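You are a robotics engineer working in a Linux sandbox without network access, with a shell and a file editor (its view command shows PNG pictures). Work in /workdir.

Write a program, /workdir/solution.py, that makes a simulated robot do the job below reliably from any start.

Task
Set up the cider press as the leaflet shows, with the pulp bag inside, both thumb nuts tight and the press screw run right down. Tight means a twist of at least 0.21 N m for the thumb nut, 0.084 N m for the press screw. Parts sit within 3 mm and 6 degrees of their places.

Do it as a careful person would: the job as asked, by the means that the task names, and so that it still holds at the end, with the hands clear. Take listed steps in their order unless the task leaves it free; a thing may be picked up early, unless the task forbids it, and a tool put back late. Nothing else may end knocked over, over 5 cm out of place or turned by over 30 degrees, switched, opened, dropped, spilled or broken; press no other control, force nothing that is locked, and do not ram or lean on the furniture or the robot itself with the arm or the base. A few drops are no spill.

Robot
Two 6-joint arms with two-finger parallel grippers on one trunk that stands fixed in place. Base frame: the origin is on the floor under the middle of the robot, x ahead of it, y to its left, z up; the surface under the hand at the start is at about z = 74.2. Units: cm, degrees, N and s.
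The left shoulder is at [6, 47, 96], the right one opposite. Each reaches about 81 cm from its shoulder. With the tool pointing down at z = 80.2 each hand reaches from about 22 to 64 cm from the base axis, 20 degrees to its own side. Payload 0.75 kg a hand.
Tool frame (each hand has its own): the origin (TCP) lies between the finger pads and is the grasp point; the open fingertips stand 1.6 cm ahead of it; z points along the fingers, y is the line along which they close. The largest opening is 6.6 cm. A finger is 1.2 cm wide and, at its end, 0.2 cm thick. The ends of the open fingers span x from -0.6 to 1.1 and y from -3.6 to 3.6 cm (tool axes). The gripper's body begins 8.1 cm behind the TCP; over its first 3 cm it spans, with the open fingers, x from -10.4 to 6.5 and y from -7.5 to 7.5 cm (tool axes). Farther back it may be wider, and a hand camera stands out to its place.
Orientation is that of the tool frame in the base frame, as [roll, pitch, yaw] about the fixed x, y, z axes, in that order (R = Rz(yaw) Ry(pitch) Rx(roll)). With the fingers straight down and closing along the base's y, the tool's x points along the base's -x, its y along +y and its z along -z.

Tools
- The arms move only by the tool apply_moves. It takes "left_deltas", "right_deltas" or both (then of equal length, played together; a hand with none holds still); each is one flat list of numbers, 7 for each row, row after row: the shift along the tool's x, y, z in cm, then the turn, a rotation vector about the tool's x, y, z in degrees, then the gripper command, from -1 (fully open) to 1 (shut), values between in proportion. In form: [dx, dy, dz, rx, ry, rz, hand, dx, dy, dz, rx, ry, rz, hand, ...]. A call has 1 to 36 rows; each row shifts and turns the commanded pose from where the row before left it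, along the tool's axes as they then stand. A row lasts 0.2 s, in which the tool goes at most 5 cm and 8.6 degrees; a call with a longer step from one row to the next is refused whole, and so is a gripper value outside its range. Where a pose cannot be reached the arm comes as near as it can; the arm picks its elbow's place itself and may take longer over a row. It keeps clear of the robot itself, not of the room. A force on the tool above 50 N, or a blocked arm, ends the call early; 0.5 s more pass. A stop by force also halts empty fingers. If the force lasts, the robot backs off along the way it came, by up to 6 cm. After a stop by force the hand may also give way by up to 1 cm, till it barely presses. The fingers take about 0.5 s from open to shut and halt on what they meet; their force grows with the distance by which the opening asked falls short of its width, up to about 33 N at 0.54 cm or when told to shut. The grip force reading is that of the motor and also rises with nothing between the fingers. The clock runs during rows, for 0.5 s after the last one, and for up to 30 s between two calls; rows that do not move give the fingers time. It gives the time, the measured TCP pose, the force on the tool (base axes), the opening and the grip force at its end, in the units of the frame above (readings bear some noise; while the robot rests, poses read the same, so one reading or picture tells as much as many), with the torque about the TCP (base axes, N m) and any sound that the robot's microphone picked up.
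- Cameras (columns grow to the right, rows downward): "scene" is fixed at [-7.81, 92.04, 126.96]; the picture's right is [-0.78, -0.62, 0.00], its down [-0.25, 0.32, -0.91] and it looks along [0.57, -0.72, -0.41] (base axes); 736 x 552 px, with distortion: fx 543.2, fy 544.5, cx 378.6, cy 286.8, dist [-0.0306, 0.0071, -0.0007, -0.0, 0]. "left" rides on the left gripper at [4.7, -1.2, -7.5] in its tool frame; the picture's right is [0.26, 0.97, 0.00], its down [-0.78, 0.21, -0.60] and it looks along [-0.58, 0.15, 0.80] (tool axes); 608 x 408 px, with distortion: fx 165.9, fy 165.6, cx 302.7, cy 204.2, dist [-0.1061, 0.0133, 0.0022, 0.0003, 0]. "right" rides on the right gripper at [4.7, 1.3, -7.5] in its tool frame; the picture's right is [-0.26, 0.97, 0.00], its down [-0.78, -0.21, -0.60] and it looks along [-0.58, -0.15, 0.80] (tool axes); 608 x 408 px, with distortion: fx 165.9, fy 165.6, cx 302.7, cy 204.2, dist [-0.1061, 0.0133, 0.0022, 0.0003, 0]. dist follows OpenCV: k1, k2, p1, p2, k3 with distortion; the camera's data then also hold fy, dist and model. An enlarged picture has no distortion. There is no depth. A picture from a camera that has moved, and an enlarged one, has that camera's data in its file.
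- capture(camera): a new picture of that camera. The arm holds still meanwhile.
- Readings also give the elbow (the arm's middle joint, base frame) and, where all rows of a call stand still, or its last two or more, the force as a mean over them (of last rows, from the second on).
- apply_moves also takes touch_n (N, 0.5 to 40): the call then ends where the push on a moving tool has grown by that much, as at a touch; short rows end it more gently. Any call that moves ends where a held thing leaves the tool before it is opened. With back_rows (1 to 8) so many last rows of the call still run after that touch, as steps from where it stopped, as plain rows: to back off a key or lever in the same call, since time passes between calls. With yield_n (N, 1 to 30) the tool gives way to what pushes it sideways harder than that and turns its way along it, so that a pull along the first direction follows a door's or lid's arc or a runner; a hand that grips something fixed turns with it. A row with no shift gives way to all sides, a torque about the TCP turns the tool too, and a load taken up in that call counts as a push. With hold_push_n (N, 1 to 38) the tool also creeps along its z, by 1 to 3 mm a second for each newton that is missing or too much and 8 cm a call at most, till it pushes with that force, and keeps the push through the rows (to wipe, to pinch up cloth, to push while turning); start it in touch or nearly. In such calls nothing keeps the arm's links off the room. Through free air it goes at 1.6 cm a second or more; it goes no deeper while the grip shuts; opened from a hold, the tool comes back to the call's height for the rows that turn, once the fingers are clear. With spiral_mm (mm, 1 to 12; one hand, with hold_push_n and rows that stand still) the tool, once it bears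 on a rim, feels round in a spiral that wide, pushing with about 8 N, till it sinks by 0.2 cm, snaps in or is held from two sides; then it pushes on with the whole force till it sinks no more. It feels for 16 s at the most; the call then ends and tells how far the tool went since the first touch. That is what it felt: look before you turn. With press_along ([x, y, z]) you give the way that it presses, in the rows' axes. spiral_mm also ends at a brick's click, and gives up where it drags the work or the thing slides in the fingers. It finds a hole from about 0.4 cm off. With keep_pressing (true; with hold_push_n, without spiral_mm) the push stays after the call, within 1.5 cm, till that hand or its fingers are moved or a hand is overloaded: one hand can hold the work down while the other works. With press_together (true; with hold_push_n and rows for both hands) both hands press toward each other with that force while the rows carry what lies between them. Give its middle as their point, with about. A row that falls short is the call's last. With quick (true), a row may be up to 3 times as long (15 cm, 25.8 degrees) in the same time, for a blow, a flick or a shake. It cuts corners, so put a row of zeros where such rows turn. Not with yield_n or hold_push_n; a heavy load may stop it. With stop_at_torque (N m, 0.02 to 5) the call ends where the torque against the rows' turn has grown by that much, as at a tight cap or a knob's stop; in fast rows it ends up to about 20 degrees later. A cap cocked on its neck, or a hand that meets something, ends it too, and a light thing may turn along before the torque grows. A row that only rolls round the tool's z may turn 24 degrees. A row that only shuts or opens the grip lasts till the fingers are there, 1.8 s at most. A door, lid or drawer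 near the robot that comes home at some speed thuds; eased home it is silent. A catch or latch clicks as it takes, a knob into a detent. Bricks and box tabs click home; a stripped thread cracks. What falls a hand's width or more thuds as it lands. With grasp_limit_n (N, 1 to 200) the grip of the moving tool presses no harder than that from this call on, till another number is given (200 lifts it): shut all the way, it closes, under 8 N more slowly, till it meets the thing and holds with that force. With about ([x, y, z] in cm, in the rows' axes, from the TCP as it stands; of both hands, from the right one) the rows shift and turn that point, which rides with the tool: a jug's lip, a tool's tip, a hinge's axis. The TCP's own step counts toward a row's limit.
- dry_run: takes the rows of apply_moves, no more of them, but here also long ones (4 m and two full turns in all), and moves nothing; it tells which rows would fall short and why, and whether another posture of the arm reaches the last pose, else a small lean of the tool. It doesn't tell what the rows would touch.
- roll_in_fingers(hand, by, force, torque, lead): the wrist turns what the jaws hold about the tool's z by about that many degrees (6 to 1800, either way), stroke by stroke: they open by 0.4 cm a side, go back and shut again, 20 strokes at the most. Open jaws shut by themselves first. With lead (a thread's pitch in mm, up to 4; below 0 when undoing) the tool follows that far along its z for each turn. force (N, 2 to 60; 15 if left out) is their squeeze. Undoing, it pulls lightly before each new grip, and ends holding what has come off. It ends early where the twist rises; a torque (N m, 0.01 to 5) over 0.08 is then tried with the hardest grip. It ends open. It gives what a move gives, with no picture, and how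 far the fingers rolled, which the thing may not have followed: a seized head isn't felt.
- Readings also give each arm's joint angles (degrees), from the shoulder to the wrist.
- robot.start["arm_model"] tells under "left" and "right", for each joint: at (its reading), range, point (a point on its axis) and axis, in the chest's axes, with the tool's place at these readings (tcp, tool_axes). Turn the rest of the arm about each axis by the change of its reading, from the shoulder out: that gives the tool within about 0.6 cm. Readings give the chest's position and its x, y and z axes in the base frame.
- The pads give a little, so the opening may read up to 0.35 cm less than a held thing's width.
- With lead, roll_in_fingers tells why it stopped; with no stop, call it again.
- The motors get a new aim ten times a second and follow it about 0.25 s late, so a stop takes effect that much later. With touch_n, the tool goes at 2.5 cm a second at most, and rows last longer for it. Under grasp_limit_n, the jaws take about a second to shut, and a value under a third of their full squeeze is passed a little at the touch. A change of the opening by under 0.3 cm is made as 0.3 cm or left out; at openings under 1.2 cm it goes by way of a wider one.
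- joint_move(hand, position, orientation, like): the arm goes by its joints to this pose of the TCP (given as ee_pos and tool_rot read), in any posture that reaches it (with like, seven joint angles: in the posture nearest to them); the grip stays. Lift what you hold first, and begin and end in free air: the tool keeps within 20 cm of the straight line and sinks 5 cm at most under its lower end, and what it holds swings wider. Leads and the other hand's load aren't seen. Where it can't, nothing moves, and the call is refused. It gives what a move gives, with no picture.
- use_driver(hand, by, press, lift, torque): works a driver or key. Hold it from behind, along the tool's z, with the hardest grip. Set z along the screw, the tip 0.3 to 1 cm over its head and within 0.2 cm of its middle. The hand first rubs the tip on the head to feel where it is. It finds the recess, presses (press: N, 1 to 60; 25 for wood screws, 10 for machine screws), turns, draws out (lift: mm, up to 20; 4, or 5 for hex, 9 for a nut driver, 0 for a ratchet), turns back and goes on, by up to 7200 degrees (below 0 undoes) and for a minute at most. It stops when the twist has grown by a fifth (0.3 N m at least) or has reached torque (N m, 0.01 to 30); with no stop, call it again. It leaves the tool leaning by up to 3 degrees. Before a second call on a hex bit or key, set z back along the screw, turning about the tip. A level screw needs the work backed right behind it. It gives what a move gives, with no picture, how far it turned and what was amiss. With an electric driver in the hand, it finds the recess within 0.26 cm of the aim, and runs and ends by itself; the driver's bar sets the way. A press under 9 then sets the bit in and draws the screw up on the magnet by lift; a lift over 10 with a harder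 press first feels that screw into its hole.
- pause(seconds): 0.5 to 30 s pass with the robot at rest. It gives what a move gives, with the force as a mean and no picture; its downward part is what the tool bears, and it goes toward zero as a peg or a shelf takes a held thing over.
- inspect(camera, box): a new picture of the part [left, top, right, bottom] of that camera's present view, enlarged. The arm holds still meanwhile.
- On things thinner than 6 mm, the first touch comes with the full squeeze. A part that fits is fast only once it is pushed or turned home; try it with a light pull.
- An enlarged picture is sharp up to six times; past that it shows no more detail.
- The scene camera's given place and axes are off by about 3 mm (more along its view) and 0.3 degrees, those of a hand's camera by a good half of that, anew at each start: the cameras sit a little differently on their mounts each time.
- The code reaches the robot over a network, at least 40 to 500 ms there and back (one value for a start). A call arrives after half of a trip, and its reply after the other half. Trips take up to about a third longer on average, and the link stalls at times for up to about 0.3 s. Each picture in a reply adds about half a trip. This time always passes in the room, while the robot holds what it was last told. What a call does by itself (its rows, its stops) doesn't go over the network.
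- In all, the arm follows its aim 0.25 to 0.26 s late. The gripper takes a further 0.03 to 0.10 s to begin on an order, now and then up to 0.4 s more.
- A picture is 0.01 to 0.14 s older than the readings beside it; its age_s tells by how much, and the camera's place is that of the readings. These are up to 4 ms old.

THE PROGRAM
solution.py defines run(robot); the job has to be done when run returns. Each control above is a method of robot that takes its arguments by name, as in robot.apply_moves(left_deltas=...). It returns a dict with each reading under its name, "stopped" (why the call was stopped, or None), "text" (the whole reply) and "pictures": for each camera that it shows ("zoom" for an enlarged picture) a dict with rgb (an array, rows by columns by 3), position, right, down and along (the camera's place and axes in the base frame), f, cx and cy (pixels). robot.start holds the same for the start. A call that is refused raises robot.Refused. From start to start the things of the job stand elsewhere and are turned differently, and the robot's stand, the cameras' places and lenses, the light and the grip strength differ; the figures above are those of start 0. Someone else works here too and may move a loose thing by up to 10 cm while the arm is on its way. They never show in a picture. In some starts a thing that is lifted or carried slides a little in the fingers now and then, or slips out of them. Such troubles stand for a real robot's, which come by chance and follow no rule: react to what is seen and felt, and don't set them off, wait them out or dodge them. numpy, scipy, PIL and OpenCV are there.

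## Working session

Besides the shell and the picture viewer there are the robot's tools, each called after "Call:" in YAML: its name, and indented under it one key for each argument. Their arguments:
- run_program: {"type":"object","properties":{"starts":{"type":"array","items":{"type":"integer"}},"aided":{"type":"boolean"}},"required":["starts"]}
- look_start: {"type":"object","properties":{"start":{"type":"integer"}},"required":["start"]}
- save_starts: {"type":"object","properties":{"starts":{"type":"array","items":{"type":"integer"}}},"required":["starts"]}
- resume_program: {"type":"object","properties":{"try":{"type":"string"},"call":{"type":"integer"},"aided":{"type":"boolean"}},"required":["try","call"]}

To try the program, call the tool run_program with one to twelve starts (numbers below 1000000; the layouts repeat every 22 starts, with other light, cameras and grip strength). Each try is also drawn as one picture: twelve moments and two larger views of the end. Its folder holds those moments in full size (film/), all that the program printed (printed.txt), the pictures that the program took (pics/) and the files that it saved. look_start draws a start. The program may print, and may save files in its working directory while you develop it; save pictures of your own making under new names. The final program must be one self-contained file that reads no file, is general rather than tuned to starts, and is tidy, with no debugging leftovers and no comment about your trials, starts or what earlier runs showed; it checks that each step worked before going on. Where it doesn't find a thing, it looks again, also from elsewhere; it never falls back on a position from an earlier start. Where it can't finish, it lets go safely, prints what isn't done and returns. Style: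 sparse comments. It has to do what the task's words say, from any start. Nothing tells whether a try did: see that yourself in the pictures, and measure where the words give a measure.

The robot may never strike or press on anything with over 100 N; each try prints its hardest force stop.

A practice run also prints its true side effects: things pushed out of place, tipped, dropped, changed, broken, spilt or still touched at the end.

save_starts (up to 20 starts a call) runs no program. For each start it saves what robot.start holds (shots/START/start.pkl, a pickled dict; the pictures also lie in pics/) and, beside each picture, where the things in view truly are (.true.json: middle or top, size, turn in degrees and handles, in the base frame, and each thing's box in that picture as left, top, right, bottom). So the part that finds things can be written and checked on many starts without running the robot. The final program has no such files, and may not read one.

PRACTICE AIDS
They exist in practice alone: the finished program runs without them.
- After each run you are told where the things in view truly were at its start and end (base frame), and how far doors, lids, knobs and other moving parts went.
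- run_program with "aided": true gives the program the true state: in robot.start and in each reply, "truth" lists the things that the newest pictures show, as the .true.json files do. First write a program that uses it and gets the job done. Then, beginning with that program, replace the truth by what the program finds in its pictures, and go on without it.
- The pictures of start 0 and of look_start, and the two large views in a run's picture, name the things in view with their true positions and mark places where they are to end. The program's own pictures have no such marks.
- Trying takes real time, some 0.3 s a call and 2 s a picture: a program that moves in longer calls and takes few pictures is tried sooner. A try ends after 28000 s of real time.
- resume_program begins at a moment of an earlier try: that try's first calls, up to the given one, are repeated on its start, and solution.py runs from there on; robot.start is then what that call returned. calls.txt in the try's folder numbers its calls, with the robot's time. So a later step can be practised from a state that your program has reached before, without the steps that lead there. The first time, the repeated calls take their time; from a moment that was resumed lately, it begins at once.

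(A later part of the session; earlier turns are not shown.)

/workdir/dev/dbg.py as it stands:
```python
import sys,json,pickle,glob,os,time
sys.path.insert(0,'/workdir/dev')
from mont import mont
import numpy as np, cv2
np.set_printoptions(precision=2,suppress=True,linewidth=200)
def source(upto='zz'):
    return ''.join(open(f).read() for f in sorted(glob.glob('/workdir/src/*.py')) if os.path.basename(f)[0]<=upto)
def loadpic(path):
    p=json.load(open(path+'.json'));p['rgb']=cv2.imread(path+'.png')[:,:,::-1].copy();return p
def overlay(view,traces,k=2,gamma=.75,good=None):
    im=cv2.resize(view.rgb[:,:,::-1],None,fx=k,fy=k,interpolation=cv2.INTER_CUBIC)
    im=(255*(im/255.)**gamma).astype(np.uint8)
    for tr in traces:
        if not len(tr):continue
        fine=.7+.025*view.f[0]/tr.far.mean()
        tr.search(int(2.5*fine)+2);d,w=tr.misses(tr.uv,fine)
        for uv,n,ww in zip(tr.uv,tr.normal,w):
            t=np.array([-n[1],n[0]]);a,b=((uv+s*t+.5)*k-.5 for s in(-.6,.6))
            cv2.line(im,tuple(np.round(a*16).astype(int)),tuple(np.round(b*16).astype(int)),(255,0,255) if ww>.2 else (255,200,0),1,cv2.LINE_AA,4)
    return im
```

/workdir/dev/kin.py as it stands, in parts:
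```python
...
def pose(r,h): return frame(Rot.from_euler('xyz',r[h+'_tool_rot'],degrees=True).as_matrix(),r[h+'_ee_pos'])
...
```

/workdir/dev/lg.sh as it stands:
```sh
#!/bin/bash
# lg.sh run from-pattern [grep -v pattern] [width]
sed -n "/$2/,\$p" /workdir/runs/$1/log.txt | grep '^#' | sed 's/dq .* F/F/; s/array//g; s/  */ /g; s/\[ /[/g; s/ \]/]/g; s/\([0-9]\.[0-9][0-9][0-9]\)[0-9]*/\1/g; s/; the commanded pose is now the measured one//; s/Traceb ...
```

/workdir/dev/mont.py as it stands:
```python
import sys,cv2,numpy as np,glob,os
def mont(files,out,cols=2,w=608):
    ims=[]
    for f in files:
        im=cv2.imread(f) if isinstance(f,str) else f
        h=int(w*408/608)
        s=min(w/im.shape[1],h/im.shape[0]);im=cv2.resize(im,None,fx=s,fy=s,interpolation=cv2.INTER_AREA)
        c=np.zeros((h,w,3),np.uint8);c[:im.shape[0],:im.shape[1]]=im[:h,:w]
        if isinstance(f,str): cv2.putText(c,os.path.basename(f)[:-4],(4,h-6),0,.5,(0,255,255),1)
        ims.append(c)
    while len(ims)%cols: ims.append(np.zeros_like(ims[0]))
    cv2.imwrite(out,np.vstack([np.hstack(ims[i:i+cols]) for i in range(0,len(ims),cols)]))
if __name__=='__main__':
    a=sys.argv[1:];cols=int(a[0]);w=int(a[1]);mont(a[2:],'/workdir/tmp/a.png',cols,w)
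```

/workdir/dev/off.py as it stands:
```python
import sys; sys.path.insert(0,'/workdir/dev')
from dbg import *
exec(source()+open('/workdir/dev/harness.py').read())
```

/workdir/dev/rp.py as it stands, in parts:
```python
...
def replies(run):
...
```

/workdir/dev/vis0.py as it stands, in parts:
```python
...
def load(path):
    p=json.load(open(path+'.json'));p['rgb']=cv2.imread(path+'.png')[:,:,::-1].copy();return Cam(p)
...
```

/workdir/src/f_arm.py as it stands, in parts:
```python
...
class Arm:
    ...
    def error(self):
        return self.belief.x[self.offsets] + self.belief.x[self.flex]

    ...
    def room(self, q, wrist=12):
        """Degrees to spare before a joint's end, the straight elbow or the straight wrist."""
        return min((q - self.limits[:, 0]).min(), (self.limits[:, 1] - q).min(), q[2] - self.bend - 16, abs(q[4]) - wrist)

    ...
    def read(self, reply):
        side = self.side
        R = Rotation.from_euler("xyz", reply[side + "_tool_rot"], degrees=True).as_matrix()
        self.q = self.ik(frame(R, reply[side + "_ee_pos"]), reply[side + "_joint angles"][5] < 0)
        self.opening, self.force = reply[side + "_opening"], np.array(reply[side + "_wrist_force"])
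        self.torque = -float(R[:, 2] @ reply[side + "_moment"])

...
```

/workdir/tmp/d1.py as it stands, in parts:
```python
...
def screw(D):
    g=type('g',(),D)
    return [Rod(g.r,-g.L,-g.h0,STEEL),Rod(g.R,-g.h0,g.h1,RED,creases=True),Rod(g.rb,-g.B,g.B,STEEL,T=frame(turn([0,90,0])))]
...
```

Call:
run_program:
  starts: [66,67,68,69,74,75,76,77]
  aided: true

```text
start 66: the program ran to its end; ended at 1954 s after 1076 calls; force stops 0; side effects: none; picture: runs/026_start66/film.png
truly, at the start (base frame, cm): press base middle [60.3, 6.2, 83.4], turned -91.0 degrees; oak stave middle [37.2, -3.8, 80.8], turned -89.0 degrees; oak stave middle [37.3, -9.1, 80.8], turned -89.0 degrees; oak stave middle [37.4, -14.3, 80.8], turned -89.0 degrees; oak stave middle [37.5, -19.6, 80.8], turned -89.0 degrees; oak stave middle [37.7, -24.9, 80.8], turned -89.0 degrees; oak stave middle [44.7, -3.6, 80.8], turned -89.0 degrees; oak stave middle [44.8, -8.9, 80.8], turned -89.0 degrees; oak stave middle [44.9, -14.2, 80.8], turned -89.0 degrees; oak stave middle [45.1, -19.4, 80.8], turned -89.0 degrees; oak stave middle [45.2, -24.7, 80.8], turned -89.0 degrees; top hoop middle [60.4, 52.0, 75.1], turned 32.0 degrees; pulp bag middle [66.6, 29.7, 80.0], turned -49.0 degrees; pressing plate middle [50.4, 32.7, 75.6], turned 7.0 degrees; crossbeam middle [41.3, 33.7, 75.1], turned -88.0 degrees; thumb nut middle [42.4, 10.5, 74.9], turned 137.0 degrees
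truly, at the end (base frame, cm): press base middle [45.6, 20.0, 83.4], turned -101.0 degrees; oak stave middle [41.6, 17.7, 82.3], turned 115.0 degrees; oak stave middle [42.8, 23.6, 82.3], turned 43.0 degrees; oak stave middle [48.8, 24.4, 82.3], turned -29.0 degrees; oak stave middle [51.4, 18.9, 82.3], turned -101.0 degrees; oak stave middle [47.0, 14.8, 82.3], turned -172.0 degrees; oak stave middle [43.8, 15.3, 82.3], turned -29.0 degrees; oak stave middle [41.2, 20.9, 82.3], turned 79.0 degrees; oak stave middle [45.6, 25.1, 82.3], turned 7.0 degrees; oak stave middle [51.0, 22.1, 82.3], turned -65.0 degrees; oak stave middle [49.9, 16.1, 82.3], turned -137.0 degrees; top hoop middle [46.3, 19.9, 87.4], turned -4.0 degrees; pulp bag middle [46.2, 19.8, 82.5], turned -7.0 degrees; pressing plate middle [46.2, 19.8, 87.8], turned -12.0 degrees; crossbeam middle [46.3, 20.0, 90.6], turned 79.0 degrees; thumb nut middle [48.3, 30.5, 91.8], turned -134.0 degrees

start 67: the program ran to its end; ended at 1822 s after 1036 calls; force stops 0; side effects: none; picture: runs/026_start67/film.png
truly, at the start (base frame, cm): press base middle [52.5, 7.9, 82.4], turned -89.0 degrees; oak stave middle [33.3, -12.5, 79.9], turned -98.0 degrees; oak stave middle [32.6, -17.7, 79.9], turned -98.0 degrees; oak stave middle [31.9, -22.8, 79.9], turned -98.0 degrees; oak stave middle [31.2, -28.0, 79.9], turned -98.0 degrees; oak stave middle [30.5, -33.1, 79.9], turned -98.0 degrees; oak stave middle [40.7, -13.5, 79.9], turned -98.0 degrees; oak stave middle [40.0, -18.7, 79.9], turned -98.0 degrees; oak stave middle [39.3, -23.8, 79.9], turned -98.0 degrees; oak stave middle [38.6, -29.0, 79.9], turned -98.0 degrees; oak stave middle [37.9, -34.1, 79.9], turned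 -98.0 degrees; top hoop middle [53.6, 55.7, 74.3], turned 44.0 degrees; pulp bag middle [58.7, 27.2, 79.1], turned -85.0 degrees; pressing plate middle [47.2, 32.5, 74.7], turned 85.0 degrees; crossbeam middle [33.4, 32.3, 74.3], turned 102.0 degrees; thumb nut middle [32.3, 14.9, 74.1], turned -19.0 degrees
truly, at the end (base frame, cm): press base middle [40.6, 13.3, 82.4], turned -110.0 degrees; oak stave middle [36.4, 11.7, 81.4], turned 105.0 degrees; oak stave middle [38.5, 17.4, 81.4], turned 34.0 degrees; oak stave middle [44.5, 17.1, 81.4], turned -38.0 degrees; oak stave middle [46.1, 11.3, 81.4], turned -110.0 degrees; oak stave middle [41.1, 8.0, 81.4], turned -3.0 degrees; oak stave middle [38.2, 9.1, 81.4], turned -39.0 degrees; oak stave middle [36.5, 14.9, 81.4], turned 70.0 degrees; oak stave middle [41.5, 18.2, 81.4], turned -2.0 degrees; oak stave middle [46.1, 14.4, 81.4], turned 106.0 degrees; oak stave middle [44.1, 8.8, 81.4], turned -146.0 degrees; top hoop middle [41.4, 13.1, 86.4], turned -8.0 degrees; pulp bag middle [41.3, 13.0, 81.5], turned -54.0 degrees; pressing plate middle [41.2, 13.0, 86.8], turned 75.0 degrees; crossbeam middle [41.4, 13.1, 89.5], turned 70.0 degrees; thumb nut middle [37.6, 3.1, 90.8], turned -62.0 degrees
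the nut slipped from the left hand.

start 68: the program ran to its end; ended at 2024 s after 1243 calls; force stops 1, the hardest at 50 N; side effects: none; picture: runs/026_start68/film.png
truly, at the start (base frame, cm): press base middle [51.8, 10.3, 83.3], turned -10.0 degrees; oak stave middle [24.3, -15.6, 80.7], turned -78.0 degrees; oak stave middle [25.4, -20.9, 80.7], turned -78.0 degrees; oak stave middle [26.5, -26.1, 80.7], turned -78.0 degrees; oak stave middle [27.6, -31.3, 80.7], turned -78.0 degrees; oak stave middle [28.7, -36.6, 80.7], turned -78.0 degrees; oak stave middle [31.8, -14.1, 80.7], turned -78.0 degrees; oak stave middle [32.9, -19.3, 80.7], turned -78.0 degrees; oak stave middle [34.0, -24.5, 80.7], turned -78.0 degrees; oak stave middle [35.1, -29.8, 80.7], turned -78.0 degrees; oak stave middle [36.2, -35.0, 80.7], turned -78.0 degrees; top hoop middle [26.8, 56.7, 74.9], turned 154.0 degrees; pulp bag middle [38.7, 36.7, 79.9], turned 176.0 degrees; pressing plate middle [46.5, 57.5, 75.3], turned 9.0 degrees; crossbeam middle [22.9, 23.2, 74.9], turned -76.0 degrees; thumb nut middle [31.3, -1.0, 74.7], turned 18.0 degrees
truly, at the end (base frame, cm): press base middle [42.4, 17.7, 83.3], turned 16.0 degrees; oak stave middle [38.1, 21.6, 82.2], turned 52.0 degrees; oak stave middle [43.9, 23.4, 82.2], turned -20.0 degrees; oak stave middle [47.4, 18.2, 82.2], turned -92.0 degrees; oak stave middle [43.6, 13.5, 82.2], turned -163.0 degrees; oak stave middle [37.8, 15.5, 82.2], turned -55.0 degrees; oak stave middle [36.9, 18.6, 82.2], turned -92.0 degrees; oak stave middle [40.8, 23.4, 82.2], turned 16.0 degrees; oak stave middle [46.5, 21.4, 82.2], turned -56.0 degrees; oak stave middle [46.3, 15.2, 82.2], turned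 -127.0 degrees; oak stave middle [40.4, 13.5, 82.2], turned 161.0 degrees; top hoop middle [42.1, 18.5, 87.3], turned 131.0 degrees; pulp bag middle [42.4, 18.5, 82.4], turned 130.0 degrees; pressing plate middle [42.1, 18.5, 87.7], turned -113.0 degrees; crossbeam middle [42.2, 18.3, 90.6], turned 16.0 degrees; thumb nut middle [31.6, 15.3, 91.9], turned 53.0 degrees
the nut slipped from the left hand.
the nut is not where it was.

start 69: the program ran to its end; ended at 1871 s after 1042 calls; force stops 0; side effects: none; picture: runs/026_start69/film.png
truly, at the start (base frame, cm): press base middle [54.2, -3.7, 84.6], turned -90.0 degrees; oak stave middle [30.3, -25.0, 81.9], turned -91.0 degrees; oak stave middle [30.2, -30.6, 81.9], turned -91.0 degrees; oak stave middle [30.0, -36.1, 81.9], turned -91.0 degrees; oak stave middle [29.9, -41.7, 81.9], turned -91.0 degrees; oak stave middle [29.7, -47.3, 81.9], turned -91.0 degrees; oak stave middle [38.3, -25.2, 81.9], turned -91.0 degrees; oak stave middle [38.1, -30.8, 81.9], turned -91.0 degrees; oak stave middle [38.0, -36.3, 81.9], turned -91.0 degrees; oak stave middle [37.9, -41.9, 81.9], turned -91.0 degrees; oak stave middle [37.7, -47.5, 81.9], turned -91.0 degrees; top hoop middle [50.4, 35.6, 75.9], turned 144.0 degrees; pulp bag middle [58.9, 18.1, 81.0], turned -170.0 degrees; pressing plate middle [44.5, 19.7, 76.3], turned 173.0 degrees; crossbeam middle [33.9, 24.2, 75.9], turned -86.0 degrees; thumb nut middle [36.7, 4.1, 75.6], turned -29.0 degrees
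truly, at the end (base frame, cm): press base middle [34.7, 9.6, 84.6], turned -124.0 degrees; oak stave middle [29.8, 9.0, 83.5], turned 92.0 degrees; oak stave middle [33.4, 14.3, 83.5], turned 19.0 degrees; oak stave middle [39.6, 12.5, 83.5], turned -52.0 degrees; oak stave middle [39.8, 6.1, 83.5], turned -124.0 degrees; oak stave middle [33.8, 3.9, 83.5], turned -16.0 degrees; oak stave middle [31.0, 5.8, 83.5], turned -52.0 degrees; oak stave middle [30.7, 12.3, 83.5], turned 56.0 degrees; oak stave middle [36.9, 14.4, 83.5], turned -16.0 degrees; oak stave middle [40.8, 9.3, 83.5], turned -88.0 degrees; oak stave middle [37.2, 4.0, 83.5], turned -160.0 degrees; top hoop middle [35.3, 9.2, 88.8], turned 105.0 degrees; pulp bag middle [35.4, 9.3, 83.6], turned -133.0 degrees; pressing plate middle [35.4, 9.2, 89.3], turned -109.0 degrees; crossbeam middle [35.3, 9.2, 92.2], turned -124.0 degrees; thumb nut middle [28.9, -0.3, 93.5], turned 107.0 degrees

start 74: the program ran to its end; ended at 2347 s after 1178 calls; force stops 1, the hardest at 50 N; side effects: none; picture: runs/026_start74/film.png
truly, at the start (base frame, cm): press base middle [60.0, 6.8, 84.0], turned 91.0 degrees; oak stave middle [35.1, -13.8, 81.3], turned -81.0 degrees; oak stave middle [36.0, -19.5, 81.3], turned -81.0 degrees; oak stave middle [36.9, -25.2, 81.3], turned -81.0 degrees; oak stave middle [37.8, -30.8, 81.3], turned -81.0 degrees; oak stave middle [38.7, -36.5, 81.3], turned -81.0 degrees; oak stave middle [43.1, -12.6, 81.3], turned -81.0 degrees; oak stave middle [44.0, -18.2, 81.3], turned -81.0 degrees; oak stave middle [44.9, -23.9, 81.3], turned -81.0 degrees; oak stave middle [45.8, -29.5, 81.3], turned -81.0 degrees; oak stave middle [46.7, -35.2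, 81.3], turned -81.0 degrees; top hoop middle [56.5, 47.1, 75.1], turned 155.0 degrees; pulp bag middle [59.3, 29.3, 80.4], turned -88.0 degrees; pressing plate middle [34.4, 20.5, 75.6], turned 131.0 degrees; crossbeam middle [34.5, 45.2, 75.1], turned -79.0 degrees; thumb nut middle [43.8, 9.4, 74.8], turned 12.0 degrees
truly, at the end (base frame, cm): press base middle [37.5, 13.0, 84.0], turned 76.0 degrees; oak stave middle [31.5, 11.1, 82.9], turned -69.0 degrees; oak stave middle [33.1, 17.5, 82.9], turned 40.0 degrees; oak stave middle [39.7, 17.9, 82.9], turned -33.0 degrees; oak stave middle [42.2, 11.8, 82.9], turned -104.0 degrees; oak stave middle [37.1, 7.6, 82.9], turned -176.0 degrees; oak stave middle [33.7, 8.4, 82.9], turned 148.0 degrees; oak stave middle [31.3, 14.5, 82.9], turned 75.0 degrees; oak stave middle [36.3, 18.8, 82.9], turned 4.0 degrees; oak stave middle [42.0, 15.3, 82.9], turned -68.0 degrees; oak stave middle [40.3, 8.9, 82.9], turned -140.0 degrees; top hoop middle [36.7, 13.1, 88.4], turned 112.0 degrees; pulp bag middle [36.9, 13.0, 83.1], turned -98.0 degrees; pressing plate middle [36.7, 13.2, 88.9], turned 72.0 degrees; crossbeam middle [36.8, 13.3, 91.9], turned -104.0 degrees; thumb nut middle [33.9, 1.8, 93.3], turned 160.0 degrees
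the nut slipped from the left hand.
the plate slipped from the left hand.
the left arm was stopped.
the bag is not where it was.
the plate slipped from the left hand.
the right arm was stopped.

start 75: the program ran to its end; ended at 1965 s after 1001 calls; force stops 0; side effects: none; picture: runs/026_start75/film.png
truly, at the start (base frame, cm): press base middle [49.8, -1.4, 82.5], turned 92.0 degrees; oak stave middle [36.9, -26.0, 79.9], turned -100.0 degrees; oak stave middle [35.9, -31.2, 79.9], turned -100.0 degrees; oak stave middle [35.0, -36.4, 79.9], turned -100.0 degrees; oak stave middle [34.0, -41.6, 79.9], turned -100.0 degrees; oak stave middle [33.1, -46.8, 79.9], turned -100.0 degrees; oak stave middle [44.3, -27.4, 79.9], turned -100.0 degrees; oak stave middle [43.3, -32.6, 79.9], turned -100.0 degrees; oak stave middle [42.4, -37.8, 79.9], turned -100.0 degrees; oak stave middle [41.5, -43.0, 79.9], turned -100.0 degrees; oak stave middle [40.5, -48.2, 79.9], turned -100.0 degrees; top hoop middle [56.1, 41.1, 74.2], turned 13.0 degrees; pulp bag middle [55.5, 21.8, 79.1], turned -63.0 degrees; pressing plate middle [43.1, 24.7, 74.6], turned 96.0 degrees; crossbeam middle [29.9, 30.6, 74.2], turned -104.0 degrees; thumb nut middle [43.7, 15.3, 74.0], turned -44.0 degrees
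truly, at the end (base frame, cm): press base middle [38.2, 7.5, 82.5], turned 57.0 degrees; oak stave middle [32.4, 7.6, 81.4], turned -87.0 degrees; oak stave middle [35.7, 12.8, 81.4], turned 21.0 degrees; oak stave middle [41.6, 11.2, 81.4], turned -51.0 degrees; oak stave middle [36.2, 2.9, 81.4], turned -15.0 degrees; oak stave middle [33.5, 4.6, 81.4], turned -51.0 degrees; oak stave middle [33.2, 10.8, 81.4], turned 57.0 degrees; oak stave middle [38.9, 13.0, 81.4], turned -15.0 degrees; oak stave middle [42.7, 8.2, 81.4], turned -87.0 degrees; top hoop middle [37.6, 7.9, 86.5], turned -21.0 degrees; pulp bag middle [37.5, 7.9, 81.6], turned -68.0 degrees; pressing plate middle [37.5, 7.8, 86.9], turned 34.0 degrees; crossbeam middle [37.6, 7.9, 89.7], turned -123.0 degrees; thumb nut middle [43.5, 17.0, 90.9], turned -29.0 degrees; thumb nut middle [31.6, -1.2, 90.9], turned -92.0 degrees; press screw middle [67.9, -13.3, 74.3], turned -47.0 degrees
the stave slipped from the right hand.
the right hand does not get down to the screw.
the right hand does not get down to the screw.
the right hand does not get down to the screw.
the right hand does not get down to the screw.
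the right hand does not get down to the screw.
the right hand does not get down to the screw.
FAILED screw

start 76: the program ran to its end; ended at 2326 s after 1140 calls; force stops 0; side effects: none; picture: runs/026_start76/film.png
truly, at the start (base frame, cm): press base middle [54.9, 0.9, 83.4], turned -91.0 degrees; oak stave middle [30.0, -15.4, 80.7], turned -89.0 degrees; oak stave middle [30.1, -21.1, 80.7], turned -89.0 degrees; oak stave middle [30.3, -26.8, 80.7], turned -89.0 degrees; oak stave middle [30.4, -32.5, 80.7], turned -89.0 degrees; oak stave middle [30.5, -38.2, 80.7], turned -89.0 degrees; oak stave middle [38.2, -15.2, 80.7], turned -89.0 degrees; oak stave middle [38.3, -20.9, 80.7], turned -89.0 degrees; oak stave middle [38.4, -26.6, 80.7], turned -89.0 degrees; oak stave middle [38.5, -32.3, 80.7], turned -89.0 degrees; oak stave middle [38.6, -38.0, 80.7], turned -89.0 degrees; top hoop middle [48.7, 46.5, 74.5], turned 175.0 degrees; pulp bag middle [61.6, 22.1, 79.8], turned 105.0 degrees; pressing plate middle [42.1, 25.7, 74.9], turned -18.0 degrees; crossbeam middle [27.3, 18.3, 74.5], turned -95.0 degrees; thumb nut middle [35.4, 11.8, 74.2], turned 174.0 degrees
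truly, at the end (base frame, cm): press base middle [39.2, 16.0, 83.4], turned -99.0 degrees; oak stave middle [35.0, 13.3, 82.3], turned -63.0 degrees; oak stave middle [36.0, 19.8, 82.3], turned 44.0 degrees; oak stave middle [42.6, 20.9, 82.3], turned -27.0 degrees; oak stave middle [45.5, 15.0, 82.3], turned -99.0 degrees; oak stave middle [41.0, 10.3, 82.3], turned -171.0 degrees; oak stave middle [37.5, 10.8, 82.3], turned 153.0 degrees; oak stave middle [34.5, 16.8, 82.3], turned 82.0 degrees; oak stave middle [39.1, 21.4, 82.3], turned 9.0 degrees; oak stave middle [45.0, 18.4, 82.3], turned -63.0 degrees; oak stave middle [44.0, 11.9, 82.3], turned -135.0 degrees; top hoop middle [40.0, 15.9, 87.8], turned 135.0 degrees; pulp bag middle [40.0, 16.1, 82.4], turned 146.0 degrees; pressing plate middle [40.1, 16.0, 88.2], turned 47.0 degrees; crossbeam middle [40.0, 16.0, 91.2], turned -99.0 degrees; thumb nut middle [38.2, 4.3, 92.6], turned -92.0 degrees

start 77: the program ran to its end; ended at 2405 s after 1403 calls; force stops 0; side effects: none; picture: runs/026_start77/film.png
truly, at the start (base frame, cm): press base middle [51.3, 2.7, 83.5], turned -82.0 degrees; oak stave middle [31.8, -19.9, 80.9], turned -82.0 degrees; oak stave middle [32.5, -25.3, 80.9], turned -82.0 degrees; oak stave middle [33.2, -30.7, 80.9], turned -82.0 degrees; oak stave middle [33.9, -36.1, 80.9], turned -82.0 degrees; oak stave middle [34.6, -41.5, 80.9], turned -82.0 degrees; oak stave middle [39.5, -18.9, 80.9], turned -82.0 degrees; oak stave middle [40.2, -24.3, 80.9], turned -82.0 degrees; oak stave middle [40.9, -29.7, 80.9], turned -82.0 degrees; oak stave middle [41.6, -35.1, 80.9], turned -82.0 degrees; oak stave middle [42.3, -40.4, 80.9], turned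 -82.0 degrees; top hoop middle [52.8, 41.9, 75.0], turned 38.0 degrees; pulp bag middle [56.8, 25.1, 80.1], turned 139.0 degrees; pressing plate middle [31.7, 15.5, 75.5], turned -14.0 degrees; crossbeam middle [36.6, 46.7, 75.0], turned 87.0 degrees; thumb nut middle [29.3, -0.3, 74.8], turned -78.0 degrees
truly, at the end (base frame, cm): press base middle [36.1, 14.1, 83.5], turned -88.0 degrees; oak stave middle [32.8, 10.8, 82.5], turned -52.0 degrees; oak stave middle [32.5, 17.0, 82.5], turned 56.0 degrees; oak stave middle [38.3, 19.2, 82.5], turned -15.0 degrees; oak stave middle [42.1, 14.3, 82.5], turned -88.0 degrees; oak stave middle [38.7, 9.1, 82.5], turned -159.0 degrees; oak stave middle [35.4, 8.9, 82.5], turned 164.0 degrees; oak stave middle [31.6, 13.9, 82.5], turned -88.0 degrees; oak stave middle [35.0, 19.1, 82.5], turned 20.0 degrees; oak stave middle [41.0, 17.4, 82.5], turned -52.0 degrees; top hoop middle [36.7, 14.1, 87.7], turned -6.0 degrees; pulp bag middle [36.9, 14.0, 82.6], turned 112.0 degrees; pressing plate middle [36.8, 14.2, 88.1], turned 36.0 degrees; crossbeam middle [36.9, 14.2, 91.0], turned -87.0 degrees; thumb nut middle [37.3, 2.9, 92.3], turned -139.0 degrees; thumb nut middle [36.4, 25.2, 92.3], turned -124.0 degrees
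the plate slipped from the left hand.
the screw does not go in.
the screw does not go in.
```

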